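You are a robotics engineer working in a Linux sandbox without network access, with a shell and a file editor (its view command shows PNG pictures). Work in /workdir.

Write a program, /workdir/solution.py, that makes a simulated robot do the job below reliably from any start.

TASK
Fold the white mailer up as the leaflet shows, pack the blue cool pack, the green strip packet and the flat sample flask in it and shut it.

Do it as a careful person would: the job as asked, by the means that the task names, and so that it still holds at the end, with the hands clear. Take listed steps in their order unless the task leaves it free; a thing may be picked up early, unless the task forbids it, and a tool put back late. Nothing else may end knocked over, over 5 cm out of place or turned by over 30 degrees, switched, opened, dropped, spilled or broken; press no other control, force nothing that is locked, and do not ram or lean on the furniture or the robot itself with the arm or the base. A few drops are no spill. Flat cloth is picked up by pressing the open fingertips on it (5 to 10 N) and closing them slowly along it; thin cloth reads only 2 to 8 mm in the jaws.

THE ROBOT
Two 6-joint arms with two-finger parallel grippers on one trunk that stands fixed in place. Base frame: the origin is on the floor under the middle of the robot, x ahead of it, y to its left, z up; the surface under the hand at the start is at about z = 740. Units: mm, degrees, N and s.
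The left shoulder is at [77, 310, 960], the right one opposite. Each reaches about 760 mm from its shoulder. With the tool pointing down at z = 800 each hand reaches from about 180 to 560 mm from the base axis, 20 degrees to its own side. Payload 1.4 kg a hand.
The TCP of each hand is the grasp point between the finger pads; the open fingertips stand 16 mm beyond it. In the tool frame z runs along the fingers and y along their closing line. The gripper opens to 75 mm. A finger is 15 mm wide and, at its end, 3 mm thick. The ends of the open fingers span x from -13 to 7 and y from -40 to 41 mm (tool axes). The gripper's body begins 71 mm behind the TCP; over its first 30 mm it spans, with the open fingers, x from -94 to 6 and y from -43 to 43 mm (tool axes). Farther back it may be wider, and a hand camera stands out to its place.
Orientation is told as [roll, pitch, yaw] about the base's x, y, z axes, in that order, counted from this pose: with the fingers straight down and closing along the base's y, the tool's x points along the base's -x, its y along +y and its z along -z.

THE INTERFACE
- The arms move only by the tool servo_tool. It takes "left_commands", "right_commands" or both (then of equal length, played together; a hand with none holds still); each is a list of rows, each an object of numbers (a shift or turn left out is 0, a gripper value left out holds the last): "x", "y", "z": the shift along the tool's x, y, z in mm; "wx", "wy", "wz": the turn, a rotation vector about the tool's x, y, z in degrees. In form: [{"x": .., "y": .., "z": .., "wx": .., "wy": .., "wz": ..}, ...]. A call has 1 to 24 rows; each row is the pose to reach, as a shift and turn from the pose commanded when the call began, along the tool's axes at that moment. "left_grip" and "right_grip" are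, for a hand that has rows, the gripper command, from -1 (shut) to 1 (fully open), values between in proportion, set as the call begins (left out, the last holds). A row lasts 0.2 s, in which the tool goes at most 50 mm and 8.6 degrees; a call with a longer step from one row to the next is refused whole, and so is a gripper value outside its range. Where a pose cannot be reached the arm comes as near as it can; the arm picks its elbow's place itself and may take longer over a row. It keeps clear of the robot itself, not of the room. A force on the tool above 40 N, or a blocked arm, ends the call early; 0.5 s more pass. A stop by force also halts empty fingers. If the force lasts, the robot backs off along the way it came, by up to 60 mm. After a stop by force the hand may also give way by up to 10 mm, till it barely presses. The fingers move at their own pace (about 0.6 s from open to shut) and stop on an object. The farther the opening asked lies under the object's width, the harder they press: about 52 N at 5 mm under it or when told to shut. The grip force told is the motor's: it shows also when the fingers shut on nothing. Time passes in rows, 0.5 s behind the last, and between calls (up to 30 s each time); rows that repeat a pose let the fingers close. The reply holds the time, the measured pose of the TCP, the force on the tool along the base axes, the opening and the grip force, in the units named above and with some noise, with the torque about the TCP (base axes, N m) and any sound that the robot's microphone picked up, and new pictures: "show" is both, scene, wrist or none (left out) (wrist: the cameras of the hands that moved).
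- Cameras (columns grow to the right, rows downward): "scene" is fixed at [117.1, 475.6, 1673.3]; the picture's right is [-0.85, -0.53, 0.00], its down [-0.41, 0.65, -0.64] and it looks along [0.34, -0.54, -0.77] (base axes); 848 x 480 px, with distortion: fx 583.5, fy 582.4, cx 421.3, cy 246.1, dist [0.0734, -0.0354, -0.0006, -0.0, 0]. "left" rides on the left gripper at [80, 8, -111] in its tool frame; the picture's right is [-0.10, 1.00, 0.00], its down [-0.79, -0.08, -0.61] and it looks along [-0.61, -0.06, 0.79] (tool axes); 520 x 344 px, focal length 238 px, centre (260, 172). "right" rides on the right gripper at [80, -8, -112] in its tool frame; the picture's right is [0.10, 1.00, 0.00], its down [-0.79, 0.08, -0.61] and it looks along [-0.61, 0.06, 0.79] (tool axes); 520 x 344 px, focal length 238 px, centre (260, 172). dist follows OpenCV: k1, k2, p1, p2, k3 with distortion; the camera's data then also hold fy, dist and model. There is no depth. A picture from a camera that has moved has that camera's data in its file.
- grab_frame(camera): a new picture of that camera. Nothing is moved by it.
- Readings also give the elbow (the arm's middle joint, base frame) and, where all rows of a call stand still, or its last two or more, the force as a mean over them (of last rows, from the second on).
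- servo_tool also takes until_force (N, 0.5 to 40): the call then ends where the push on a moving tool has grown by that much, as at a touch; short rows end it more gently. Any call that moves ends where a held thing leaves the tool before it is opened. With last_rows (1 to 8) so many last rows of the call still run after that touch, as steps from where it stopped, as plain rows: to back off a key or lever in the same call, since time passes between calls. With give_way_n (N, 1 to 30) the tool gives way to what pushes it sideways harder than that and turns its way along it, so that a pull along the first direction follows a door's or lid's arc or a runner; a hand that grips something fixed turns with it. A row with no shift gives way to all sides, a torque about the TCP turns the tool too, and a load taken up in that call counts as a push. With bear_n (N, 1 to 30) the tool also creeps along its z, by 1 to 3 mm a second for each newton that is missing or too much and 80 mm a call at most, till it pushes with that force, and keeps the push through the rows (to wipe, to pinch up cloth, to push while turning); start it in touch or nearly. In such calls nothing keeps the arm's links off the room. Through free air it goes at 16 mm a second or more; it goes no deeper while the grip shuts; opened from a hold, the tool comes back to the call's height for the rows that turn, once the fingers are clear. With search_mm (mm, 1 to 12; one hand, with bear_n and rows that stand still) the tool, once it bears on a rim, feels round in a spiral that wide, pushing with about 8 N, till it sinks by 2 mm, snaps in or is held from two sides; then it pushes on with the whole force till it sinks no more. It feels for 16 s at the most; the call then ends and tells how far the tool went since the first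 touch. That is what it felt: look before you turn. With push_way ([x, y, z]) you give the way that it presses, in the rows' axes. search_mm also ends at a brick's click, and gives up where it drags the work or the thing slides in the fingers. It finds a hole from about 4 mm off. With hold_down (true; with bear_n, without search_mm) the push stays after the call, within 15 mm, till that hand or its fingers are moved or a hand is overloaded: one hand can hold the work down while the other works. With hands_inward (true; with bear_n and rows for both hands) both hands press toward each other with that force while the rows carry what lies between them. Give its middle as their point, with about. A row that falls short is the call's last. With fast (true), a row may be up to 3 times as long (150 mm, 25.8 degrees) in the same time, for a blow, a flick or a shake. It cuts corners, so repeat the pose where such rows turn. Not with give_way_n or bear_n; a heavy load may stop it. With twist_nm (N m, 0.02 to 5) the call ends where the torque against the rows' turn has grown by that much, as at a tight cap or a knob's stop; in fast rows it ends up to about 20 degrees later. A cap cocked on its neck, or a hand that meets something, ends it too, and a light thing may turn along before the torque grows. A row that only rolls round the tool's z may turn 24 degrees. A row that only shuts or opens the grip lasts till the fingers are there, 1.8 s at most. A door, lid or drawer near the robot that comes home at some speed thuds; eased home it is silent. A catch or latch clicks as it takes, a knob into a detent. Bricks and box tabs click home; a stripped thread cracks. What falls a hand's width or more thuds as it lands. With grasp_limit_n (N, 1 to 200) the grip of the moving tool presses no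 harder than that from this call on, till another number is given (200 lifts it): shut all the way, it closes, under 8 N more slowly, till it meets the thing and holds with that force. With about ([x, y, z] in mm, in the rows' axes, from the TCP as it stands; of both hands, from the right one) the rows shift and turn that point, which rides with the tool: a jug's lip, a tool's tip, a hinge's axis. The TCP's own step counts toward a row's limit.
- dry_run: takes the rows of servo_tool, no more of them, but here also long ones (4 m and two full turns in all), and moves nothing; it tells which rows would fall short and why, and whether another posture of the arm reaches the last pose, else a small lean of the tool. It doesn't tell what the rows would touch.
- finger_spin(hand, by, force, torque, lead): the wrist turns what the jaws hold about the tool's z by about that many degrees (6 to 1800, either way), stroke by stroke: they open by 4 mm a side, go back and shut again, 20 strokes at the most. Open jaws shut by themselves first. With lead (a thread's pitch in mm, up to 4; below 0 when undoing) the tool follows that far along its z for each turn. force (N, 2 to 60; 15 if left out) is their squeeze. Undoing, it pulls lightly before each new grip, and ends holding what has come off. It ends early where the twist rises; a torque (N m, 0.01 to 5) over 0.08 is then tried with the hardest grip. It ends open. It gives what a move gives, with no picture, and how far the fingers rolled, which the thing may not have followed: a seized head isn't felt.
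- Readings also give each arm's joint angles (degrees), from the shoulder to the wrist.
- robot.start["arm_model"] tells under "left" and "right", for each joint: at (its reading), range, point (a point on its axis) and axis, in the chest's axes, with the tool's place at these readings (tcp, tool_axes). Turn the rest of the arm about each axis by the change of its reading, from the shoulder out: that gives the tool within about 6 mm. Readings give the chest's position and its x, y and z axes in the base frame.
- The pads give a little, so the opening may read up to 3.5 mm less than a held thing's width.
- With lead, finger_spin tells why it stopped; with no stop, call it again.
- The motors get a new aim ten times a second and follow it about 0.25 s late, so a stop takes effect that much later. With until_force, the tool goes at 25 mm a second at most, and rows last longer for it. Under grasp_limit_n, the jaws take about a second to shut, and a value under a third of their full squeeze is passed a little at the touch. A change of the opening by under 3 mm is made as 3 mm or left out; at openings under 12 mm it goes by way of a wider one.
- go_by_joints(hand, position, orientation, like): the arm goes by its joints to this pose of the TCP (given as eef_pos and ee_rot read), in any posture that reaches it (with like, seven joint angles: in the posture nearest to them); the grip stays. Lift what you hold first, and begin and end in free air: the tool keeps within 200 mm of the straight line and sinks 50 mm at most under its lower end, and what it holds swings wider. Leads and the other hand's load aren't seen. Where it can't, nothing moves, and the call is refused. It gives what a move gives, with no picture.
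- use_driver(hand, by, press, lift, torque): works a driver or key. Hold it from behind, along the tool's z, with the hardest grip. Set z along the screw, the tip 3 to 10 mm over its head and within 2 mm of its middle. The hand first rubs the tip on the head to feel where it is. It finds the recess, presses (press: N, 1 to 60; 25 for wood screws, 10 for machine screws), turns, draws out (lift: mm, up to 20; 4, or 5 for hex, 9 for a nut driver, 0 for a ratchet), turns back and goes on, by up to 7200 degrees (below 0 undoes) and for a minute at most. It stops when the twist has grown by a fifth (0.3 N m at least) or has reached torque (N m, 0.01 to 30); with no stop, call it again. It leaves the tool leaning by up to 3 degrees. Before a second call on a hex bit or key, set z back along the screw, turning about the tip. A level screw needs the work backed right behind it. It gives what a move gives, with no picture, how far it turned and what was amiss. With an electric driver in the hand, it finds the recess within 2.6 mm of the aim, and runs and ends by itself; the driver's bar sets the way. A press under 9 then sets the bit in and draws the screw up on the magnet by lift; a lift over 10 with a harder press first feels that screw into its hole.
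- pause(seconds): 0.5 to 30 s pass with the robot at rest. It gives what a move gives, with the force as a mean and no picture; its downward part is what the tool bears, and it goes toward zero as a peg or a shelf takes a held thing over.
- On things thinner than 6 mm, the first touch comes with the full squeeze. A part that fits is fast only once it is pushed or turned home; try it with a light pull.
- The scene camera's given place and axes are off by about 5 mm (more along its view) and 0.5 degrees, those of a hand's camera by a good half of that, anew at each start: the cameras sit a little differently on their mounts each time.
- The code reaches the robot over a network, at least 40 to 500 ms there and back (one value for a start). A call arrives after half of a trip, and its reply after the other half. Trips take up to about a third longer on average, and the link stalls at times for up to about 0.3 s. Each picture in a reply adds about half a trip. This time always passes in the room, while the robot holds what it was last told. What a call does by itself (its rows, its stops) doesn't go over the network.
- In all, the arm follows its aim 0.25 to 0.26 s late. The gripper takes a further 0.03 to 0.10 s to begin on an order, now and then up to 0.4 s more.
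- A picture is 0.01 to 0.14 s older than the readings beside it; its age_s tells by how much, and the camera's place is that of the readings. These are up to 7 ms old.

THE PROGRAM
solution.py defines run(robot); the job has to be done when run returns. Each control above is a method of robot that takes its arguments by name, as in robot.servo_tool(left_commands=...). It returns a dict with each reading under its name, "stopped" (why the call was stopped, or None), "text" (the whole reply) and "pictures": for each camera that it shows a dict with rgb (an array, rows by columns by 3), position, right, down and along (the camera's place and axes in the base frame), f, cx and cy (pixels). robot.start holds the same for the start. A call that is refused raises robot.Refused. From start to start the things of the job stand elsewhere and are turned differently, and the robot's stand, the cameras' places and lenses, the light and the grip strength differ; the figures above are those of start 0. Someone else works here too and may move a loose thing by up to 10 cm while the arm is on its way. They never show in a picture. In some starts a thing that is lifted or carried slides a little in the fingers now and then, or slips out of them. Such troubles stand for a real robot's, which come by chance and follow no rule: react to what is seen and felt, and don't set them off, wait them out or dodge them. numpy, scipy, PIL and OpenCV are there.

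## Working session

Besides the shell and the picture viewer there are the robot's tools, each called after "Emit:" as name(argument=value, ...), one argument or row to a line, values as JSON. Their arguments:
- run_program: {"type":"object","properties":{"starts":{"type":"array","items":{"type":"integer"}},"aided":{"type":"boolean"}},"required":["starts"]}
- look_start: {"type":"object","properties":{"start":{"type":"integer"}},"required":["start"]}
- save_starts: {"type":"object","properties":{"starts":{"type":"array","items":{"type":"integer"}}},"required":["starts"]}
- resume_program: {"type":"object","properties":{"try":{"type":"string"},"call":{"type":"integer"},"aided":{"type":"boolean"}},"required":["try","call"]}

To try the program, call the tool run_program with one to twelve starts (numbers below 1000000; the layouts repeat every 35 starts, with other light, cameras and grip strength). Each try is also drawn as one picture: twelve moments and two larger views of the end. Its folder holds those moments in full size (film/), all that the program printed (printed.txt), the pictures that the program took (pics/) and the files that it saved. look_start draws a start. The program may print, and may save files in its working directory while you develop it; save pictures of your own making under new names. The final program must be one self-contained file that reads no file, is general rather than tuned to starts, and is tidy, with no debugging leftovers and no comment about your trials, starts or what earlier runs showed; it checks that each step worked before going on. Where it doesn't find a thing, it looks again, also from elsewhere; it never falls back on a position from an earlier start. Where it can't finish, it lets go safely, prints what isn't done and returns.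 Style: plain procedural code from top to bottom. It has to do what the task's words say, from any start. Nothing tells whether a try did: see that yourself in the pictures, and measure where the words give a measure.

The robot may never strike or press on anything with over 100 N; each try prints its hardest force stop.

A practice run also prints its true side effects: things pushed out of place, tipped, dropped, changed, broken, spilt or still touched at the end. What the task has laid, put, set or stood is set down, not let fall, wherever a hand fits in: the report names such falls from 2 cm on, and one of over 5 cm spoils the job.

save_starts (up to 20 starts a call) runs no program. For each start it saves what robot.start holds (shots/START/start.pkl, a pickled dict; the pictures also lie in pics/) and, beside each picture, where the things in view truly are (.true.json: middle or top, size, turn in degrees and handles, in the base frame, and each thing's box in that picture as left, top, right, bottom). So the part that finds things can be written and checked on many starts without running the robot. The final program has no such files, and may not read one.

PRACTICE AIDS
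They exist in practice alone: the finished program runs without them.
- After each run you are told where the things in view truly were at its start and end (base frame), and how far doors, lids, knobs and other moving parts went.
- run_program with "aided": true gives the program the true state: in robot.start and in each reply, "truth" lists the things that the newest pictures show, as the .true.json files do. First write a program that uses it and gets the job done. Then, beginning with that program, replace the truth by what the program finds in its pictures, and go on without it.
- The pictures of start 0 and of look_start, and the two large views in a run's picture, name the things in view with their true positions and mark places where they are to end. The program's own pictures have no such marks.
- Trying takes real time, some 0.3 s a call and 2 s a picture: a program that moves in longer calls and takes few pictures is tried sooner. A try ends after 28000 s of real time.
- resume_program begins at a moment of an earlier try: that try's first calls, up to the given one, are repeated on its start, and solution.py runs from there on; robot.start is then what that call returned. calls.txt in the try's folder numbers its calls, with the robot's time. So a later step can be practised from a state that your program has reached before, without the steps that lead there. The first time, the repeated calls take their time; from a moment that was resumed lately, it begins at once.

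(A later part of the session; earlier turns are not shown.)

```bash
cd /workdir/dev; sed -n 480,930p main.py
```

```text
        if np.percentile(patch[0], 20) < 2 * np.percentile(patch, 5) or not labels[-1].any():
            return None
        rows, columns = np.nonzero(labels == np.bincount(labels[-1][labels[-1] > 0]).argmax())
        found.append((u - 14 + columns[rows <= rows.min() + 1].mean(), v - 14.5 + rows.min()))

    def slopes(at, shift):
        return np.stack([project(shot, (place + shift + e * .01, axes), at) - project(shot, (place + shift, axes), at)
                         for e in np.eye(3)], -1) / .01

    shift = np.zeros(3)
    for _ in range(3):
        misses = (found - project(shot, (place + shift, axes), tips)).ravel()
        shift += robust_step(slopes(tips, shift).reshape(4, 3), misses, 100, np.eye(3) * .02, shift)[0]
    coarse = shift.copy()
    for reach in (5, 3, 2):
        uv = project(shot, (place + shift, axes), points)
        normal = normals(project(shot, (place + shift, axes), points + along * .1) - uv)
        offsets = np.arange(-reach - .5, reach + .51, .25)
        values = sample(grey, uv[:, None] + normal[:, None] * offsets[:, None])
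        rise = np.maximum(values[:, 4:] - values[:, :-4], 0)
        peak = np.maximum(rise - .6 * rise.max(1, keepdims=True), 0) + 1e-9
        clear = rise.max(1) > 8
        J = np.einsum("nij,ni->nj", slopes(points, shift), normal)
        shift += robust_step(J[clear], (peak @ offsets[2:-2] / peak.sum(1))[clear], 1, np.eye(3) * .05, shift - coarse)[0]
    return shift + (1, 0, -2.5) if np.linalg.norm(shift) < 12 else None


def normals(directions):
    return np.c_[directions[:, 1], -directions[:, 0]] / (np.linalg.norm(directions, axis=1)[:, None] + 1e-9)


def find_edges(shot, uv, normal, reach):
    """How far along each outward normal a thing gives way to the table, and whether it does."""
    offsets = np.arange(-reach - 3, reach + 3.01, .5)
    lines = uv[:, None] + normal[:, None] * offsets[:, None]
    contrast, table = sample(shot.contrast, lines), sample(shot.table.astype(np.float32), lines)
    drop = (contrast[:, 5:-7] - contrast[:, 7:-5]) * (contrast[:, 1:-11] > 30) * (table[:, 12:] > .5)
    n, k = np.arange(len(uv)), np.argmax(drop * np.exp(-.5 * (offsets[6:-6] / reach) ** 2), 1)
    k = np.clip(k, 1, drop.shape[1] - 2)
    before, at, after = drop[n, k - 1], drop[n, k], drop[n, k + 1]
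    fine = np.clip((before - after) / (2 * (before - 2 * at + after) - 1e-6), -1, 1)
    return offsets[6:-6][k] + fine / 2, at > 7


def placed_panels(box, folds, eye):
    """Each panel's axes, and the place of its origin on the face that is turned to the eye."""
    M, placed = rz(box[2]), {}
    for name, (R, p) in panel_frames(folds).items():
        R, p = M @ R, M @ p + (box[0], box[1], TABLE)
        placed[name] = R, p + R[:, 2] * CARD * (R[:, 2] @ (eye - p) > 0)
    return placed


def silhouette(polygons, shape):
    mask = np.zeros(shape, np.uint8)
    for polygon in polygons:
        cv2.fillPoly(mask, [np.round(np.clip(polygon, -4000, 4000) * 8).astype(np.int32)], 1, shift=3)
    return mask


def outlines(placed):
    return [PANELS[name].outline @ R[:, :2].T + p for name, (R, p) in placed.items()]


def mailer_rim(shot, camera, folds):
    """The points of the mailer's silhouette in a picture: place, pixel, outward normal and panel."""
    placed = placed_panels(S.box, folds, camera[0])
    names = [name for name in placed for _ in RIMS[name]]
    points = np.concatenate([RIMS[name][:, :2] @ R[:, :2].T + p for name, (R, p) in placed.items()])
    along = np.concatenate([RIMS[name][:, 2:] @ R[:, :2].T for name, (R, p) in placed.items()])
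    uv = project(shot, camera, points)
    normal = normals(project(shot, camera, points + along) - uv)
    covered = silhouette([project(shot, camera, o) for o in outlines(placed)], shot.table.shape).astype(np.float32)
    ahead, behind = (sample(covered, uv[:, None] + normal[:, None] * vec(2, 3.5, 5)[:, None] * s) for s in (1, -1))
    normal[ahead[:, 0] > behind[:, 0]] *= -1
    keep = (np.minimum(ahead.max(1), behind.max(1)) < .3) & (np.abs(ahead[:, 0] - behind[:, 0]) > .6)
    keep &= (np.abs(uv - shot.centre) < shot.centre - 3).all(1) & ((points - camera[0]) @ camera[1][:, 2] > 40)
    return points[keep], uv[keep], normal[keep], [name for name, kept in zip(names, keep) if kept]


def state_of(hand):
    """Where a hand's six joint offsets and its play lie in the estimated state, after the mailer's x, y and yaw."""
    return np.arange(7) + (3 if hand == LEFT else 10)


def fit_mailer(shot, loose=None, reaches=(10, 7, 5, 3, 2), guess=None):
    """Fits the mailer's outline to a picture: a Kalman update of its pose, of the arm's errors and of
    the loose folds (name: doubt in degrees). A guess is the pose at which the mailer seems to lie.
    Returns how many points of the outline were found."""
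    hand, loose = shot.hand, loose or {}
    information = np.diag(1 / vec(*np.ones(17), 1.2, 1.2, 1.2, .4, .4, .4, *loose.values()) ** 2)
    information[:17, :17] = np.linalg.inv(S.doubt)
    so_far, found, targets = np.zeros(len(information)), 0, None
    if guess is not None:
        targets = project(shot, camera_of(shot), BLANK @ rz(guess[2]).T + (guess[0], guess[1], TABLE))
        near = (np.abs(targets - shot.centre) < shot.centre).all(1)
        flat, targets = BLANK[near], targets[near]
    for reach in (0, 0, 0) * (guess is not None) + tuple(reaches):
        p, R, pivots, axes = shot_chain(shot)
        tip, (eye, lens) = p + R @ TIP, camera_of(shot)
        camera = tip + turn(so_far[20:23]) @ (eye - tip) + so_far[17:20], turn(so_far[20:23]) @ lens
        if reach:
            points, uv, normal, names = mailer_rim(shot, camera, S.folds)
            if len(points) < 10:
                return 0
            misses, clear = find_edges(shot, uv, normal, reach)
        else:
            points = np.tile(flat @ rz(S.box[2]).T + from_box((0, 0, 0)), (2, 1))
            normal, names = np.repeat(np.eye(2), len(flat), 0), ["base"] * len(points)
            misses = ((np.tile(targets, (2, 1)) - project(shot, camera, points)) * normal).sum(1)
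            clear = np.ones(len(points), bool)
        here = project(shot, camera, points)
        slope = np.stack([((project(shot, camera, points + e * .1) - here) * normal).sum(1) / .1 for e in np.eye(3)], 1)

        def swing(axis, pivot):
            return np.radians(np.cross(points - pivot, slope) @ axis)

        J = np.zeros((len(points), len(so_far)))
        J[:, :3] = np.c_[slope[:, :2], swing(vec(0, 0, 1), from_box((0, 0, 0)))]
        J[:, state_of(hand)] = -np.c_[np.transpose([swing(*joint) for joint in zip(axes, pivots)]),
                                      swing(axes[0], pivots[0]) * shot.slack]
        J[:, 17:23] = -np.c_[slope, np.transpose([swing(e, tip) for e in np.eye(3)])]
        placed = placed_panels(S.box, S.folds, eye)
        for k, name in enumerate(loose):
            R, p = placed[name]
            rides = [name in lineage(n) for n in names]
            J[:, 23 + k] = swing(R[:, :2] @ PANELS[name].axis, p + R[:, :2] @ PANELS[name].hinge) * rides
        step, gained = robust_step(J[clear], misses[clear], max(reach / 3, .8) if reach else 1000, information, so_far)
        found = int((clear & (np.abs(misses - J @ step) < 1.2)).sum())
        so_far += step
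        S.box = S.box + step[:3]
        for h in NAME:
            S.offset[h], S.play[h] = S.offset[h] + step[state_of(h)[:6]], S.play[h] + step[state_of(h)[6]]
        for k, name in enumerate(loose):
            S.folds[name] += step[23 + k]
    S.doubt = np.linalg.inv(information + gained)[:17, :17]
    return found


def doubt_mailer(shift, yaw):
    """Notes that the mailer may have moved."""
    S.doubt[:3, :3] += np.diag(vec(shift, shift, yaw) ** 2)


def from_above(shot, image, middle, half, cell, height=0.0):
    """A picture redrawn as a square map of the table: rows along x, columns along y."""
    steps = np.arange(-half, half + 1) * cell
    grid = np.stack(np.broadcast_arrays(middle[0] + steps[:, None], middle[1] + steps, TABLE + height), -1)
    return sample(image.astype(np.float32), project(shot, camera_of(shot), grid))


def search(shot, shapes, middle, size, reach, cell):
    """Slides shapes (lists of polygons round the origin) over the table near `middle`, to where one best matches
    a gap in the table's colour. Returns the score (1 at best), that shape's index and its place."""
    eye, half, spare = camera_of(shot)[0] - (middle[0], middle[1], TABLE), int(size / cell), int(reach / cell)
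    table = from_above(shot, shot.table, middle, half + spare, cell)
    matches = []
    for k, polygons in enumerate(shapes):
        shadows = [(eye + (p - eye) * eye[2] / np.maximum(eye[2] - p[:, 2:], 20))[:, :2] for p in polygons]
        shape = silhouette([shadow[:, ::-1] / cell + half for shadow in shadows], (2 * half + 1,) * 2)
        blurred = cv2.GaussianBlur(shape.astype(np.float32), (0, 0), 3)
        pattern = np.where(shape, (2 * blurred - 2.1) * (blurred > .62), 2 * blurred).astype(np.float32)
        _, score, _, (column, row) = cv2.minMaxLoc(cv2.matchTemplate(table, pattern, cv2.TM_CCORR))
        matches.append((score / (pattern[pattern > 0].sum() + 1), k, middle[:2] + (vec(row, column) - spare) * cell))
    return max(matches, key=lambda match: match[0])


def search_mailer(shot, reach, spin, spin_step):
    """The score and pose of the mailer's best match within a reach and a turn from its expected pose."""
    yaws, eye = S.box[2] + np.arange(-spin, spin + 1, spin_step), camera_of(shot)[0] - from_box((0, 0, 0))
    shapes = [[outline - (0, 0, TABLE) for outline in outlines(placed_panels((0, 0, yaw), S.folds, eye + (0, 0, TABLE)))]
              for yaw in yaws]
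    score, k, place = search(shot, shapes, S.box, 340, reach, 4)
    return score, vec(*place, wrap(yaws[k]))


# ---------------------------------------------------------------- looking about

def home(hand):
    return way((290, -320 * hand, TABLE + 190), DOWN, step=70)


def view_way(hand, target, R, distance, slant=18):
    """Puts the hand's camera at a distance from a target, which it sees at a slant from the fingers' direction."""
    eye = target - R @ vec(-sin(slant), 0, cos(slant)) * distance
    return way(eye + R @ (TIP - S.mount[hand][0]), R, step=70)


def lookout(hand):
    """Where a hand waits, above its side of the mailer and with all of it in view."""
    return view_way(hand, vec(np.clip(S.box[0], 380, 450), -65 * hand, TABLE + 60), leaning(75 * hand, 18), 330)


def overhead(hand, w):
    """The waypoint between the lookout and a place beside the mailer."""
    tip, spin = w.at + w.R @ (TIP - w.point), turn_of(w.R.T @ lookout(hand).R)
    ways = [way((tip[0], tip[1], max(tip[2], TABLE + 170)), w.R @ turn(spin * share), step=70)
            for share in (.5, .4, .3, .2, .1, 0)]
    return next((w for w in ways if reachable(hand, [w], 10)), ways[-1])


def approach(hand, *ways):
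    return [overhead(hand, ways[0]), ways[0]._replace(step=70), *ways[1:]]


def departure(hand, *ways):
    return [*ways, overhead(hand, (S.aim[hand], *ways)[-1]), lookout(hand)]


def loose_folds():
    """The folds whose angles a picture has to tell, and how doubtful they are."""
    doubts = {"lid": 6} if S.folds["back"] > 30 else {}
    for name in ("flap",) if S.folds["inner", LEFT] else ("front", "back"):
        if S.folds[name]:
            doubts[name] = 8
    return doubts


def locate(*hands):
    """Finds the mailer anew from the lookouts of these hands."""
    if any(np.linalg.norm(S.aim[hand].at - lookout(hand).at) > 25 for hand in hands):
        move({hand: [lookout(hand)] for hand in hands}, dwell=1)
    for hand in hands:
        shot = snap(hand)
        score, pose = search_mailer(shot, 30, 9, 3)
        if score < .6:
            score, pose = search_mailer(shot, 140, 40, 4)
        if hand == hands[0]:
            doubt_mailer(6 + np.linalg.norm((pose - S.box)[:2]), 2 + abs(wrap(pose[2] - S.box[2])))
        if score < .3 or fit_mailer(shot, loose_folds(), guess=pose) < 40:
            raise Failed("the mailer was not seen")


def calibration_shots(hand):
    """Views the flat blank from several postures, which tells the arm's errors and the camera's place."""
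    middle = from_box((0, 10, 0))
    heading = heading_from_shoulder(hand, middle)
    shots = []
    for lean, roll, distance, slant in ((5, 0, 300, 18), (15, -70, 280, 18), (35, 0, 260, 18), (15, 70, 280, 18),
                                        (5, 0, 212, 38), (10, 30 * hand, 215, 38)):
        views = [view_way(hand, middle, leaning(heading, lean + more, roll), distance, slant) for more in range(0, 40, 5)]
        views = [w for w in views if reachable(hand, [w]) and w.at[2] > TABLE + 30]
        if views:
            move({hand: views[:1]}, {hand: 75}, dwell=1)
            shots.append(snap(hand))
    shifts = [shift for shift in map(find_mount, shots) if shift is not None]
    if shifts:
        S.mount[hand] = S.mount[hand][0] + np.median(shifts, 0), S.mount[hand][1]
    return shots


MAP_X, MAP_Y = np.arange(-200, 1301, 5), np.arange(-750, 751, 5)


def map_table(shots):
    """Notes the table's front edge, how far back it is clear, and each place's distance from its bounds."""
    free = sum(from_above(shot, shot.table, (550, 0), 150, 5) for shot in shots) > .5
    blank = [(outline[:, :2] - (MAP_X[0], MAP_Y[0]))[:, ::-1] / 5
             for outline in outlines(placed_panels(S.box, {}, vec(0, 0, 0)))]
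    hidden = (~free & (silhouette(blank, free.shape) == 0)).astype(np.uint8)
    disc = cv2.getStructuringElement(cv2.MORPH_ELLIPSE, (19, 19))
    blocked = (hidden & cv2.dilate(cv2.erode(hidden, disc), disc, iterations=2)) > 0
    S.back = MAP_X[np.argmax(blocked & (MAP_X > 540)[:, None], 0)]
    S.edge = np.percentile(MAP_X[np.argmax(~blocked, 0)][np.abs(MAP_Y) < 400], 60)
    S.room = cv2.distanceTransform((~blocked).astype(np.uint8), cv2.DIST_L2, 5) * 5


def survey():
    """Finds the blank, calibrates the arms on it, and maps the table."""
    shots = [snap(hand) for hand in NAME]
    _, pose, shot = max(((*search_mailer(shot, 240, 180, 6), shot) for shot in shots), key=lambda match: match[0])
    S.box = pose
    if fit_mailer(shot) < 70:
        raise Failed("the mailer was not seen")
    for hand in NAME:
        move({-hand: [home(-hand)]})
        for shot in calibration_shots(hand):
            fit_mailer(shot, guess=search_mailer(shot, 40, 9, 3)[1])
            shots.append(shot)
    move({hand: [home(hand)] for hand in NAME}, dwell=1)
    map_table(shots + [snap(hand) for hand in NAME])


# ---------------------------------------------------------------- the things to pack

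SIZE = {"cool pack": (95, 52, 17), "strip packet": (80, 40, 17), "flask": (70, 42, 20)}


def colour_of(name, shot):
    r, g, b = shot.rgb.transpose(2, 0, 1)
    return {"cool pack": (b > 1.5 * r) & (b > 1.1 * g) & (b > 60),
            "strip packet": (g > 1.35 * r) & (g > 1.2 * b) & (g > 30),
            "flask": (r > 2.1 * g) & (r > 2.1 * b) & (r > 70)}[name]


def spot(name, shot, middle, reach):
    """Looks for a thing near `middle`, by its colour and then its silhouette; notes its pose if it is there."""
    foot = np.array([(1, 1, 0), (1, -1, 0), (-1, -1, 0), (-1, 1, 0)]) * SIZE[name] / 2
    top = foot + (0, 0, SIZE[name][2])
    faces = [foot, top] + [np.array([foot[k - 1], foot[k], top[k], top[k - 1]]) for k in range(4)]
    yaws = np.arange(-90, 90, 4)
    shapes = [[face @ rz(yaw).T for face in faces] for yaw in yaws]
    coloured = from_above(shot, colour_of(name, shot), middle, reach // 3, 3, 12) > .5
    _, _, blobs, centres = cv2.connectedComponentsWithStats(cv2.dilate(coloured.astype(np.uint8), np.ones((9, 9))))
    matches = [search(shot, shapes, middle[:2] + (centre[::-1] - reach // 3) * 3, 110, 50, 2)
               for area, centre in zip(blobs[1:, 4], centres[1:]) if 130 < area < 2500]
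    score, k, place = max(matches, key=lambda match: match[0], default=(0, 0, None))
    if score > .6:
        S.items[name] = vec(*place, yaws[k])
    return score > .6


def find_item(name, first):
    """Looks over the table for a thing, from one view after another."""
    for hand in (first, -first):
        for x, y, height, heading in ((330, 290, 230, 0), (230, 370, 230, 10), (420, 240, 250, -20), (330, 330, 250, 45)):
            w = way((x, -y * hand, TABLE + height), leaning(-heading * hand, (x - 230) / 8), step=70)
            move({hand: [w]}, {hand: 75}, dwell=1)
            if spot(name, snap(hand), vec(500, -250 * hand), 390):
                return
    raise Failed(f"the {name} was not seen")


def hand_for(name):
    return LEFT if S.items[name][1] > 0 else RIGHT


def grasp_way(pose, lean):
    return way((pose[0], pose[1], TABLE + 4), leaning(pose[2], lean), step=25)


def find_grasp(name):
    """The waypoint and lean of the most upright grasp across a thing, or None where it lies too far away."""
    for lean in range(10, 31, 5):
        for flip in (0, 180):
            w = grasp_way(S.items[name] + (0, 0, flip), lean)
            if reachable(hand_for(name), [w, backed(w, 85), raised(w, 35)], 5):
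                return w, lean
    return None


def drag_way(hand, at, force=(0, 0, 0)):
    """A fingertip pressed on a thing's top."""
    lean = np.interp(np.linalg.norm((at - shoulder(hand))[:2]), (180, 400, 720), (-20, 15, 58))
    return way(at, leaning(heading_from_shoulder(hand, at), lean, 90 * hand), force, step=30)


def drag_nearer(name):
    """Pulls a thing toward a handy place, by a fingertip on the trailing part of its top."""
    hand, (x, y, yaw) = hand_for(name), S.items[name]
    ahead = vec(max(400, S.edge + 90) - x, -360 * hand - y, 0)
    inward, stroke = unit(ahead), ahead * min(1, 120 / np.linalg.norm(ahead))
    extent = (vec(*SIZE[name][:2]) / 2 / (np.abs(inward @ rz(yaw))[:2] + .01)).min()
    top = vec(x, y, TABLE + SIZE[name][2]) - inward * min(extent - 7, 18)
    move({hand: landing(drag_way(hand, top, (0, 0, -7)), 35)}, {hand: 0})
    move({hand: [drag_way(hand, top + stroke * t, inward * 3 - (0, 0, 7)) for t in (.1, .4, .7, 1)]})
    move({hand: [raised(S.aim[hand], 0), raised(S.aim[hand], 50)]})
    S.items[name] = S.items[name] + stroke


def pick_up(name):
    """Takes a thing across its middle, after dragging it nearer if need be. Returns the hand and its lean."""
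    for _ in range(7):
        hand, expected, grasp = hand_for(name), S.items[name], find_grasp(name)
        top = vec(expected[0], expected[1], TABLE + SIZE[name][2])
        move({hand: [backed(grasp[0] if grasp else drag_way(hand, top), 85, 70)]}, {hand: 75}, dwell=1)
        if not spot(name, snap(hand), expected, 165):
            find_item(name, hand)
        elif np.linalg.norm((S.items[name] - expected)[:2]) > 25 or hand != hand_for(name):
            continue
        elif grasp and find_grasp(name):
            w, lean = find_grasp(name)
            move({hand: [backed(w, 85, 70), backed(w, 30), w]})
            move({}, {hand: 0}, grasp_limit_n=10)
            if abs(width(hand) - SIZE[name][1] + 1.5) < 5:
                return hand, lean
            move({hand: [w, w, backed(w, 85)]}, {hand: 75}, grasp_limit_n=200)
        elif not grasp:
            drag_nearer(name)
    raise Failed(f"the {name} could not be picked up")


def set_down(hand, name, ways):
    """Carries a thing through waypoints and lets go of it at the last."""
    move({hand: ways}, loaded=True)
    if width(hand) < SIZE[name][1] - 8:
        raise Failed(f"the {name} slipped out")
    move({}, {hand: width(hand) + 9}, grasp_limit_n=200)


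def parking_pose(name, hand, lean):
    """A place beside the working area, away from the table's bounds, the blank and the other things."""
    def cost(pose):
        others = [np.linalg.norm((other - pose)[:2]) for key, other in S.items.items() if key != name]
        room = S.room[np.searchsorted(MAP_X, pose[0]), np.searchsorted(MAP_Y, pose[1])]
        lacks = vec(70 - room, 120 - min(others, default=120), 345 - np.linalg.norm((S.box - pose)[:2]))
        return np.maximum(lacks, 0) @ (50, 30, 5) + abs(pose[0] - 420) + 2 * abs(abs(pose[1]) - 410)

    poses = sorted((vec(x, -y * hand, 0) for x in range(320, 640, 10) for y in range(380, 540, 10)), key=cost)
    return next(pose for pose in poses if reachable(hand, [grasp_way(pose, lean), backed(grasp_way(pose, lean), 85)], 5))


def find_items():
    for name in SIZE:
        find_item(name, RIGHT if name == "flask" else LEFT)


def clear_away(name):
    """Lays a thing aside, where the mailer will not meet it and a hand can easily fetch it."""
    hand, lean = pick_up(name)
    pose = parking_pose(name, hand, lean)
    w = grasp_way(pose, lean)
    set_down(hand, name, [raised(S.aim[hand], 30), raised(w, 30, 40), raised(w, 1, 20)])
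    S.items[name] = pose
    move({hand: [backed(w, 60), home(hand)]})


def in_box(name, hand, height):
    locate(hand)
    shot = snap(hand)
    return from_above(shot, colour_of(name, shot), S.box, 20, 3, height).sum() > 8


def set_for_packing():
    steady(LEFT, lid_grip, 385, -65, 0)
    let_go(LEFT)


def pack(name):
    """Lays a thing in the box, on top of those before it, with the hand tilted away from the lid."""
    floor = CARD + sum(SIZE[other][2] for other in list(SIZE)[:list(SIZE).index(name)])
    move({-hand_for(name): [home(-hand_for(name))]})
    if in_box(name, hand_for(name), floor + SIZE[name][2]):
        return
    hand, lean = pick_up(name)
    tilt = 8 if hand == LEFT else 17
    R = rx(tilt) @ leaning(90 + 90 * hand, lean)
    w = box_way((0, 5, floor + 5 + SIZE[name][1] / 2 * sin(tilt)), R, step=20)
    above = backed(w, (82 - floor) / cos(lean))
    beside = [box_way((hand * 205, -45, 40), R), box_way((hand * 165, -45, 88), R)]
    set_down(hand, name, [raised(S.aim[hand], 32), *beside, above, w])
    move({hand: departure(hand, above, box_way((hand * 110, -50, 130), R))}, dwell=1)
    if not in_box(name, hand, floor + SIZE[name][2]):
        raise Failed(f"the {name} is not in the box")


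# ---------------------------------------------------------------- moving and holding the mailer

def within_room(x, y, yaw):
    """The nearest pose at which the mailer rests on the table and keeps clear of what stands behind it."""
    points = np.concatenate([RIMS[name][:, :2] @ R[:, :2].T + p for name, (R, p) in panel_frames(S.folds).items()])
```

```bash
cd /workdir/dev; sed -n 930,1390p main.py
```

```text
    points = np.concatenate([RIMS[name][:, :2] @ R[:, :2].T + p for name, (R, p) in panel_frames(S.folds).items()])
    points = points @ rz(yaw).T
    farthest = (np.interp(y + points[:, 1], MAP_Y, S.back) - points[:, 0]).min() - 12
    return vec(min(max(x, S.edge + 75 + 15 * abs(cos(yaw))), farthest), y, yaw)


def poses_between(start, goal, n):
    return [start + t * vec(*(goal - start)[:2], wrap(goal[2] - start[2])) for t in np.linspace(0, 1, n + 1)]


def easy(hand, at):
    """An attitude in which the hand reaches a place with its fingers as upright as may be."""
    far = np.linalg.norm((at - shoulder(hand))[:2])
    heading = heading_from_shoulder(hand, at)
    return leaning(heading, np.interp(far, (400, 720), (0, 52)), np.interp(far, (330, 450), (50, 0)) * hand - heading / 2)


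def press_paths(poses):
    """For each hand the path of the best place on the blank to drag it through these poses by."""
    flat = silhouette([(panel.outline + 300) / 4 for panel in PANELS.values()], (150, 150))
    spots = np.argwhere(cv2.erode(cv2.dilate(flat, np.ones((3, 3))), np.ones((9, 9))))[:, ::-1] * 4.0 - 300
    paths = np.array([spots @ rz(pose[2])[:2, :2].T + pose[:2] for pose in poses])
    chosen = {}
    for hand in NAME:
        far = np.linalg.norm(paths - shoulder(hand)[:2], axis=2).max(0)
        aside = (-hand * (paths[..., 1] - np.array(poses)[:, 1:2])).min(0)
        fit = (paths[..., 0].min(0) > max(S.edge + 20, 255)) & (far < 610)
        if not fit.any():
            return None
        merit = np.minimum(aside, 130 + aside / 10) - np.maximum(far - 480, 0) / 4
        chosen[hand] = paths[:, np.argmax(np.where(fit, merit, -1e6))]
    return chosen if (chosen[LEFT] - chosen[RIGHT])[:, 1].min() > 175 else None


def slide_blank():
    """Drags and turns the blank to where its walls can be raised, in strokes of two pressed fingertips."""
    x = within_room(415, 0, -32)[0]
    goal = within_room(x, 0, np.interp(x, (365, 415), (-22, -40)))
    for _ in range(9):
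        locate(LEFT, RIGHT)
        spin = wrap(goal[2] - S.box[2])
        if abs(spin) < 4 and np.linalg.norm((goal - S.box)[:2]) < 12:
            return
        for most in (100, 80, 65, 50, 35, 20, 0):
            end = vec(goal[0], goal[1], S.box[2] + np.clip(spin * 1.1, -most, most))
            count = int(max(abs(end[2] - S.box[2]) / 7, np.linalg.norm((end - S.box)[:2]) / 22)) + 2
            poses = [S.box] + [within_room(*pose) for pose in poses_between(S.box, end, count)[1:]]
            paths = press_paths(poses)
            if paths:
                break
        else:
            raise Failed("the mailer lies out of reach")
        landings, strokes = {}, {}
        for hand, path in paths.items():
            path = np.c_[path, np.full(len(path), TABLE + CARD)]
            landings[hand] = landing(way(path[0], easy(hand, path[0]), (0, 0, -8)))
            strokes[hand] = [way(b, easy(hand, b), (b - a) * 6 / (np.linalg.norm(b - a) + .1) - (0, 0, 8), step=70)
                             for a, b in zip(path, path[1:])]
        move(landings, {hand: 0 for hand in NAME})
        move(strokes)
        move({hand: [raised(S.aim[hand], 0), raised(S.aim[hand], 50)] for hand in NAME})
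        S.box = poses[-1]
    raise Failed("the mailer could not be slid into place")


def pinch(hand, least=1, most=4.5, dwell=0):
    """Shuts the jaws and checks by their opening what thickness of card they hold."""
    move({}, {hand: 0}, dwell=dwell)
    if not least < width(hand) < most:
        raise Failed("the jaws missed the card")


def front_grip(hand, x=55):
    return box_way((hand * x, -58, 35), rx(4) @ leaning(90 + 90 * hand, 35), step=25)


def lid_grip(hand, angle=90):
    return box_way(on_panel("back", hand * 50, 200, {"back": angle}), rx(angle - 90) @ leaning(90 + 90 * hand, 45), step=35)


def flap_grip(hand, angle=0, lid=0):
    at = on_panel("flap", hand * 45, 250, {"back": 90, "lid": lid, "flap": angle})
    return box_way(at, rx(lid + angle) @ leaning(90 + 90 * hand, 30), step=35)


def let_go(hand):
    """Opens a hand that holds the mailer and takes it to its lookout."""
    if hand in S.holds:
        clear = {lid_grip: 105, flap_grip: 60}.get(S.holds.pop(hand), 70)
        move({hand: [raised(S.aim[hand], 0)]}, {hand: 55}, dwell=1)
        move({hand: departure(hand, backed(S.aim[hand], clear))}, dwell=1)


def carry(hand, grip, x, yaw, *angle):
    """Takes the held mailer over the table to a pose."""
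    goal, ways = within_room(x, 0, yaw), []
    for S.box in poses_between(S.box, goal, 1 + int(abs(wrap(goal[2] - S.box[2])) / 10)):
        ways.append(grip(hand, *angle))
    move({hand: ways[1:]})


def steady(hand, grip, x, yaw, press, *angle):
    """Has a hand pinch the mailer, set it at a pose and press it down; the other hand then looks where it is."""
    let_go(-hand)
    if S.holds.get(hand) is not grip:
        let_go(hand)
        locate(hand)
        w = grip(hand, np.clip(S.folds["back"] + S.folds["lid"] / 2, 75, 95)) if grip is lid_grip else grip(hand)
        move({hand: approach(hand, backed(w, 105 if grip is lid_grip else 70), w)}, {hand: 60})
        S.holds[hand] = grip
        pinch(hand)
    carry(hand, grip, x, yaw, *angle)
    S.folds.update({"front": 87} if grip is front_grip else {"back": (*angle, 90)[0], "lid": 0})
    if press:
        move({hand: [pushing(S.aim[hand], 0, 0, -press)]})
        locate(-hand)


def sweep(hand, name, way_at, angles, most):
    """Pushes a panel round its hinge in steps, each with the force that the last one took."""
    hinge = rz(S.box[2]) @ panel_frames(S.folds)[name][0] @ vec(*PANELS[name].axis, 0)
    for before, angle in zip(angles, angles[1:]):
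        force = turn(hinge * (angle - before)) @ felt_force(hand)
        move({hand: [way_at(angle)._replace(force=force * min(1, most / (np.linalg.norm(force) + .01)))]})


# ---------------------------------------------------------------- the front and back walls
# Card springs back by nearly half, so each crease is bent well past its angle.

def prise_front():
    """One fingertip stands behind the hinge, the other grips the wall's edge, and the hand tips over."""
    R, foot = leaning(90, 3, -90), (-30, -48, CARD)
    move({RIGHT: [home(RIGHT)]})
    move({LEFT: landing(box_way(foot, R, (0, 0, -20), pad_of(R, 270, 75)))}, {LEFT: 75})
    move({}, {LEFT: 0}, grasp_limit_n=12)
    heel = pad_of(R, 270, width(LEFT))
    for angles in ((5, 10), (15,), (20,), (25,), (32,)):
        move({LEFT: [box_way(foot, rx(-angle) @ R, (0, 0, -20), heel, 12) for angle in angles]})
    move({LEFT: [raised(S.aim[LEFT], 0), raised(S.aim[LEFT], 60)]}, {LEFT: 75}, grasp_limit_n=200)
    S.folds["front"] = 7


def front_roll(angle, lift=0, press=0):
    at = on_panel("front", 25, -84, {"front": angle}) + (0, 0, lift)
    return box_way(at, leaning(90, 90 - angle, -90), (0, 0, -press), step=30)


def raise_front():
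    """Slips a finger under the prised edge, pinches the wall and stands it up."""
    locate(LEFT, RIGHT)
    prise_front()
    move({LEFT: [lookout(LEFT)]})
    locate(RIGHT, LEFT)
    hold = box_way((20, 62, CARD), leaning(-40, 48, 90), (0, 0, -12))
    R = leaning(90, 55, -90)
    pad = pad_of(R, 90, 30)
    move({LEFT: landing(hold), RIGHT: landing(box_way((25, -128, 1), R, (0, 0, -2), pad))}, {LEFT: 0, RIGHT: 30})
    move({RIGHT: [box_way((25, -114, 1), R, (0, 2, -2), pad, 12), box_way((25, -104, 2), R, (0, 3, -.5), pad, 12)]})
    move({RIGHT: [box_way((25, -98, 22), R, (0, 1.5, 1.5), pad, 12)]})
    move({RIGHT: [box_way((25, -83, 10), R, (0, 2, 0), pad, 12)]})
    move({RIGHT: [front_roll(35, press=5)]}, {RIGHT: 0})
    pinch(RIGHT)
    move({RIGHT: [front_roll(angle, press=5) for angle in (48, 61, 74, 88, 102)]})
    move({RIGHT: [front_roll(75), front_roll(55)]})
    move({LEFT: [raised(hold, 0), raised(hold, 80), lookout(LEFT)], RIGHT: []}, {RIGHT: 40})
    move({RIGHT: [backed(S.aim[RIGHT], 55), home(RIGHT)]})
    S.folds["front"] = 52


def front_overbend(angle, press=0):
    return box_way(on_panel("front", 5, -84, {"front": angle}), rx(90 - angle) @ leaning(0, 20), (0, 0, -press), step=40)


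def crease_front():
    """Bends the front wall far over and waits, till it stays upright."""
    move({RIGHT: [home(RIGHT)]})
    locate(LEFT)
    w = front_overbend(np.clip(S.folds["front"], 62, 90))
    move({LEFT: approach(LEFT, backed(w, 55), w)}, {LEFT: 50})
    pinch(LEFT)
    move({LEFT: [front_overbend(angle, np.interp(angle, (130, 155), (5, 11))) for angle in (75, 90, 105, 120, 134, 147)]})
    S.robot.pause(seconds=14)
    move({LEFT: [front_overbend(angle, 2) for angle in (134, 121, 108, 95)]})
    move({LEFT: [front_overbend(82)]}, {LEFT: 45}, dwell=1)
    move({LEFT: departure(LEFT, backed(S.aim[LEFT], 55))}, dwell=1)
    S.folds["front"] = 85
    locate(LEFT, RIGHT)
    if S.folds["front"] < 72:
        raise Failed("the front wall does not stay up")


def fork_way(angle):
    """The open jaws astride the lid's side, as it rises about the back wall's hinge."""
    heading, lean, x, y, above = (np.interp(angle, (0, 25, 50, 75), values) for values in (
        (-15, -25, -40, -45), (55, 68, 85, 90), (-60, -60, -55, -50), (244, 240, 220, 200), (20, -12, -4, -2)))
    force = rx(angle) @ vec(0, 0, np.interp(angle, (0, 20), (0, 1.5)))
    return box_way(on_panel("back", x, y, {"back": angle}, above), rx(angle) @ leaning(heading, lean, 90), force,
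                   (0, 37.5, 16), 35)


def raise_back():
    """Tips the blank by its front wall, which lifts the lid; forks the lid and swings it up."""
    locate(RIGHT, LEFT)
    under = shifted(fork_way(0), 0, 0, -6)
    beside = shifted(under, -72, 20, 10)
    move({LEFT: [raised(beside, 70, 70)], RIGHT: [raised(front_roll(87), 70, 70), front_roll(87)]}, {LEFT: 75, RIGHT: 45})
    pinch(RIGHT)
    move({RIGHT: [front_roll(63, 5), front_roll(40, 12)], LEFT: [beside]})
    move({LEFT: [under]})
    move({RIGHT: [front_roll(83)]})
    move({RIGHT: [S.aim[RIGHT], raised(S.aim[RIGHT], 60)]}, {RIGHT: 40})
    hold, R = box_way((-5, -7, CARD), leaning(90, 18, -90), (0, 0, -13)), leaning(90, 14, -90)
    move({RIGHT: [box_way((-5, -20, 85), R, step=70), box_way((-5, -10, 40), R), *landing(hold)[1:]]}, {RIGHT: 0})
    move({LEFT: [fork_way(angle) for angle in (15, 25, 38, 50)]})
    move({LEFT: [fork_way(62), fork_way(75), lid_grip(LEFT)]})
    pinch(LEFT)
    S.holds[LEFT], S.folds["back"] = lid_grip, 90
    move({LEFT: [pushing(lid_grip(LEFT, 93), 0, 0, -5)]})
    move({RIGHT: [raised(hold, 0), box_way((5, -15, 60), leaning(90, 18, -90)),
                  box_way((70, -90, 150), leaning(90, 25, -90)), lookout(RIGHT)]})


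def crease_back():
    steady(LEFT, lid_grip, 435, -55, 0)
    for angles in ((90, 100, 108, 116), (124, 132), (139, 145)):
        move({LEFT: [pushing(lid_grip(LEFT, angle), 0, 0, -np.interp(angle, (100, 145), (8, 6))) for angle in angles]})
    S.robot.pause(seconds=12)
    move({LEFT: [pushing(lid_grip(LEFT, angle), 0, 0, -2) for angle in (135, 120, 105, 90)]})
    pinch(LEFT)


# ---------------------------------------------------------------- the ears and the side walls

def back_ear_way(side, angle):
    at = on_panel(("back ear", side), side * 128, 70, {**S.folds, ("back ear", side): angle}, -5)
    R = leaning(90 + side * np.interp(angle, (0, 60), (75, 60)), 60, -side * 90)
    return box_way((at[0], at[1], 16), R, step=25)


def fold_back_ear(side):
    """One hand holds the wall by the lid; a finger of the other pushes the ear flat against it."""
    steady(-side, lid_grip, 395, -90 + 10 * side, 10, 83)
    w = back_ear_way(side, -50)
    move({side: approach(side, backed(w, 70), w)}, {side: 0})
    sweep(side, ("back ear", side), lambda angle: back_ear_way(side, angle),
          (-50, -10, 25, 60, 95, 125, 150, 170, 180, 180), 6)
    S.robot.pause(seconds=2)
    ways = [back_ear_way(side, angle) for angle in (130, 95, 70)]
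    move({side: departure(side, *ways, raised(backed(ways[-1], 70), 20))})
    S.folds["back ear", side] = 90


def front_ear_way(side, angle):
    x, R = side * np.interp(angle, (30, 90), (138, 127)), leaning(90 + 90 * side, 35)
    at = on_panel(("front ear", side), x, -80, {**S.folds, ("front ear", side): angle}, -5)
    return box_way(at, R, point=pad_of(R, -90, 60), step=25)


def fold_front_ear(side):
    """One hand holds the wall; the other pushes the ear round and squeezes it against the wall."""
    steady(-side, front_grip, 400, -90, 8)
    w = front_ear_way(side, -45)
    move({side: approach(side, raised(w, 70), w)}, {side: 60})
    sweep(side, ("front ear", side), lambda angle: front_ear_way(side, angle), (-45, -10, 25, 60, 95, 125), 5)
    move({side: [front_grip(side, 66)]}, {side: 0}, dwell=2)
    squeezed = width(side)
    move({side: [front_grip(side, 70)]}, {side: 40})
    move({side: departure(side, raised(S.aim[side], 70))})
    if squeezed < 3.5:
        raise Failed("the ear was not between the jaws")
    S.folds["front ear", side] = 90


def side_way(side, out, y, z, lean, cone, opening=0, force=(0, 0), step=25):
    """The tip of the finger on the outside of a side strip; its place and force count outward and up."""
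    R = ry(side * lean) @ leaning(90, cone)
    return box_way((side * out, y, z), R, (side * force[0], 0, force[1]), pad_of(R, 90 + 90 * side, -opening), step)


def press_side(side, force):
    w = box_way((side * 94, -8, 66), rx(8) @ leaning(90 + 90 * side, 5), (0, 0, -force))
    move({side: [box_way((side * 96, -60, 105), leaning(90 + 90 * side, 5)), *landing(w, 30)]}, {side: 30}, dwell=2)
    move({side: [raised(w, 0), raised(w, 30), box_way((side * 130, -50, 130), leaning(90 + 90 * side, 20))]})


def roll_side(side):
    """Raises a side strip, bends it over the ears, squeezes it against itself and pushes its two tabs home."""
    steady(-side, lid_grip, 400, -88, 10)
    held, S.heard = S.aim[-side], ""
    lifted = raised(held, 36, 15)._replace(R=turn(rz(S.box[2]) @ vec(0, -side * 6, 0)) @ held.R)
    beside = [side_way(side, 255, 15, 60, 55, 5), side_way(side, 250, 15, 6, 55, 5)]
    move({-side: [raised(held, 0), lifted], side: approach(side, *beside)}, {side: 0})
    move({side: [side_way(side, 203, 15, 6, 55, 5, step=15)]})
    move({-side: [raised(held, 0, 15), held]})
    sweep(side, ("outer", side), lambda a: side_way(
        side, 98 + 100 * cos(a) + 4 * sin(a), 15 - a / 5, 100 * sin(a), 55 - a / 12, 5 + a / 5), (3, 20, 45, 70, 93), 6)
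    move({side: [side_way(side, 95, -4, 103, 45, 25, 66)._replace(force=felt_force(side))]}, {side: 66}, dwell=1)
    sweep(side, ("outer", side), lambda a: side_way(
        side, 93 - 42 * sin(a), -4, 66 + 42 * cos(a), np.interp(a, (45, 115), (45, 22)), np.interp(a, (5, 90), (25, 33)), 66),
        (5, 25, 45, 65, 90, 112), 7)
    for out, z, lean, opening in ((62, 38, 10, 45), (74, 26, 0, 32)):
        move({side: [side_way(side, out, 0, z, lean, 35, opening, (1, -3))]}, {side: opening})
    move({side: [side_way(side, 80, 0, 16, -7, 35, 28)]}, {side: 26})
    move({side: [side_way(side, 89, 0, 16, -7, 35, 15)]}, {side: 13}, dwell=3)
    move({side: [side_way(side, 89, 0, 16, -7, 35, 15, (0, -5))]}, {side: 0}, grasp_limit_n=7, dwell=1)
    move({side: [side_way(side, 90, 0, 6, -7, 35, 17, (0, -12), 10)]}, dwell=1)
    move({side: [side_way(side, 82, 0, 16, 0, 35, 28)]}, {side: 30}, grasp_limit_n=200)
    move({side: [side_way(side, 82, y, z, 0, 35, 28, step=45) for y, z in ((0, 95), (-65, 105))]})
    press_side(side, 18)
    move({side: [lookout(side)]})
    if S.heard.count("click") < 2:
        raise Failed("the side wall's tabs did not click home")
    S.folds.update({(name, side): 90 for name in ("outer", "top", "inner")}, front=90)


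# ---------------------------------------------------------------- the lid

def wing_way(side, angle):
    x, R = side * np.interp(angle, (30, 90), (131, 122)), leaning(90 + 90 * side, 42)
    at = on_panel(("wing", side), x, 178, {"back": 90, ("wing", side): angle}, -5)
    return box_way(at, R, point=pad_of(R, 90, 60), step=25)


def fold_wing(side):
    """One hand holds the lid; the other pushes the wing round and squeezes it against the lid."""
    steady(-side, lid_grip if side == RIGHT else flap_grip, 380, -90, 10)
    w = wing_way(side, -30)
    move({side: approach(side, shifted(w, side * 55, -30, 50), shifted(w, side * 50, 0, 10), w)}, {side: 60})
    sweep(side, ("wing", side), lambda angle: wing_way(side, angle), (-30, -5, 25, 60, 95, 125), 5)
    squeeze = box_way((side * 56, 54, 128), leaning(90 + 90 * side, 42), step=25)
    move({side: [squeeze]}, {side: 0}, dwell=8)
    squeezed = width(side)
    move({}, {side: 60})
    move({side: departure(side, backed(squeeze, 95))})
    if squeezed < 3.5:
        raise Failed("the wing was not between the jaws")
    S.folds["wing", side] = 93


def crease_flap():
    steady(RIGHT, flap_grip, 420, -120, 0)
    for angles in ((0, 15, 30, 45), (60, 75), (88, 98)):
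        move({RIGHT: [pushing(flap_grip(RIGHT, angle, -angle / 8), 0, 0, -6) for angle in angles]})
    S.robot.pause(seconds=4)
    move({RIGHT: [pushing(flap_grip(RIGHT, angle), 0, 0, -2) for angle in (80, 65, 50)]})
    pinch(RIGHT)
    carry(RIGHT, flap_grip, 400, -90, 48)
    S.folds["flap"] = 45
    let_go(RIGHT)


def tuck_way(lid, flap):
    """The front finger of the open jaws on the back of the flap."""
    R = rx(5) @ leaning(180, 32)
    at = on_panel("flap", 10, 264.5, {"back": 90, "lid": lid, "flap": flap}, -2)
    return box_way(at, R, point=pad_of(R, 90, 50), step=25)


def corner_way(lid):
    """The open jaws astride the corner of lid and flap."""
    R = rx(np.interp(lid, (15, 40, 60), (8, 29, 37))) @ leaning(180, 32)
    at = on_panel("lid", 10, np.interp(lid, (15, 40, 60), (191, 187, 179)), {"back": 90, "lid": lid}, -1.3)
    return box_way(at, R, point=pad_of(R, -90, 50), step=20)


def top_way(lid, press=0):
    """The left hand's fingertips on top of the lid."""
    at = on_panel("lid", -62, 195, {"back": 90, "lid": lid}, -1.3)
    return box_way(at, rx((lid - 90) / 3) @ leaning(0, 55), rx((lid - 90) / 2.5) @ vec(0, 0, -press), (7, 0, 16), 20)


def bear(hand, w, least, most):
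    """Goes to a waypoint with the push that the hand has now, kept mostly downward."""
    force = rz(-S.box[2]) @ felt_force(hand)
    down = np.clip(-force[2], least, most)
    move({hand: [pushing(w, 0, np.clip(force[1], -down / 2, down / 2), -down)]})


def tuck_flap():
    """The right hand folds the flap under and steers it behind the front wall; the left holds the box,
    then pushes the lid down."""
    locate(LEFT, RIGHT)
    start, hold = tuck_way(0, 30), box_way((-95, -38, 65.6), leaning(0, 62), (0, 0, -12), (7, 0, 16))
    move({RIGHT: [box_way((130, 20, 235), leaning(180, 42), step=70), backed(start, 25), start], LEFT: landing(hold, 40)},
         {LEFT: 0, RIGHT: 50})
    for lid, flap in ((2, 50), (5, 66), (9, 82), (12, 96), (13, 108), (14, 118)):
        bear(RIGHT, tuck_way(lid, flap), 0, 6)
    for lid in (18, 25, 32, 39, 46, 52, 58, 62, 62):
        bear(RIGHT, corner_way(lid), 1 + lid / 14, 10)
    move({LEFT: [raised(hold, 0), box_way((-115, -25, 140), leaning(0, 58)), raised(top_way(50), 15), top_way(50)]})
    eased = way(point_now(RIGHT), S.aim[RIGHT].R, step=12)
    move({LEFT: [top_way(62, 5)], RIGHT: [eased, shifted(eased, 0, -5, 3)]})
    move({RIGHT: [shifted(eased, 0, -12, 25), shifted(eased, 15, -35, 70)._replace(step=30)]}, {RIGHT: 58})
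    move({LEFT: [top_way(70, 7), top_way(80, 9)], RIGHT: departure(RIGHT)})
    move({LEFT: departure(LEFT, raised(S.aim[LEFT], 0), raised(S.aim[LEFT], 50))}, dwell=1)
    S.folds.update(lid=80, flap=100)


def press_lid():
    locate(LEFT, RIGHT)
    w = box_way((5, -38, 65.6), leaning(170, 15), (0, 0, -10))
    move({LEFT: [home(LEFT)]})
    move({RIGHT: [raised(w, 60, 70), raised(w, 20, 20), raised(w, 0, 12), w]}, {RIGHT: 0}, dwell=5)
    move({RIGHT: departure(RIGHT, raised(w, 0), raised(w, 60))}, dwell=3)
    S.folds.update(lid=88, flap=92)
    locate(RIGHT, LEFT)
    if S.folds["lid"] < 84:
        raise Failed("the lid does not stay shut")


# ---------------------------------------------------------------- the job

STEPS = (("find the mailer", survey), ("find the things to pack", find_items),
         *((f"lay the {name} aside", clear_away, name) for name in SIZE),
         ("slide the blank into place", slide_blank),
         ("raise the front wall", raise_front), ("crease the front wall", crease_front),
         ("raise the back wall", raise_back), ("crease the back wall", crease_back),
         ("fold the right back ear", fold_back_ear, RIGHT), ("fold the left front ear", fold_front_ear, LEFT),
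         ("fold the right front ear", fold_front_ear, RIGHT), ("fold the left back ear", fold_back_ear, LEFT),
         ("roll the left side wall", roll_side, LEFT), ("roll the right side wall", roll_side, RIGHT),
         ("turn the box for packing", set_for_packing), *((f"pack the {name}", pack, name) for name in SIZE),
         ("fold the right wing", fold_wing, RIGHT), ("fold the left wing", fold_wing, LEFT),
         ("crease the flap", crease_flap), ("tuck the flap in", tuck_flap), ("press the lid shut", press_lid))


def withdraw():
    """Opens both hands and takes them out of whatever they are in."""
    S.holds.clear()
    for hand in NAME:
        w = S.aim[hand]
        low = point_now(hand)[2] < TABLE + 215
        for ways, grips in (([raised(w, 0)] * 2, {hand: max(width(hand) + 10, 35)}),
                            ([backed(w, 90 * low)], {}), (departure(hand, backed(w, 90 * low))[1:], {})):
            try:
                move({hand: ways}, grips, grasp_limit_n=200)
            except Failed as trouble:
                print(f"While withdrawing the {NAME[hand]} hand: {trouble}")


def attempt(what, step, *arguments):
    for _ in range(3):
        try:
            step(*arguments)
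            return True
        except (Failed, S.robot.Refused) as trouble:
            print(f"Could not {what}: {trouble}")
            withdraw()
    return False


def run(robot):
    begin(robot)
    for k, step in enumerate(STEPS):
        if not attempt(*step):
            print("Not done:", "; ".join(what for what, *_ in STEPS[k:]))
            return
    print("The mailer is folded, packed and shut.")
```

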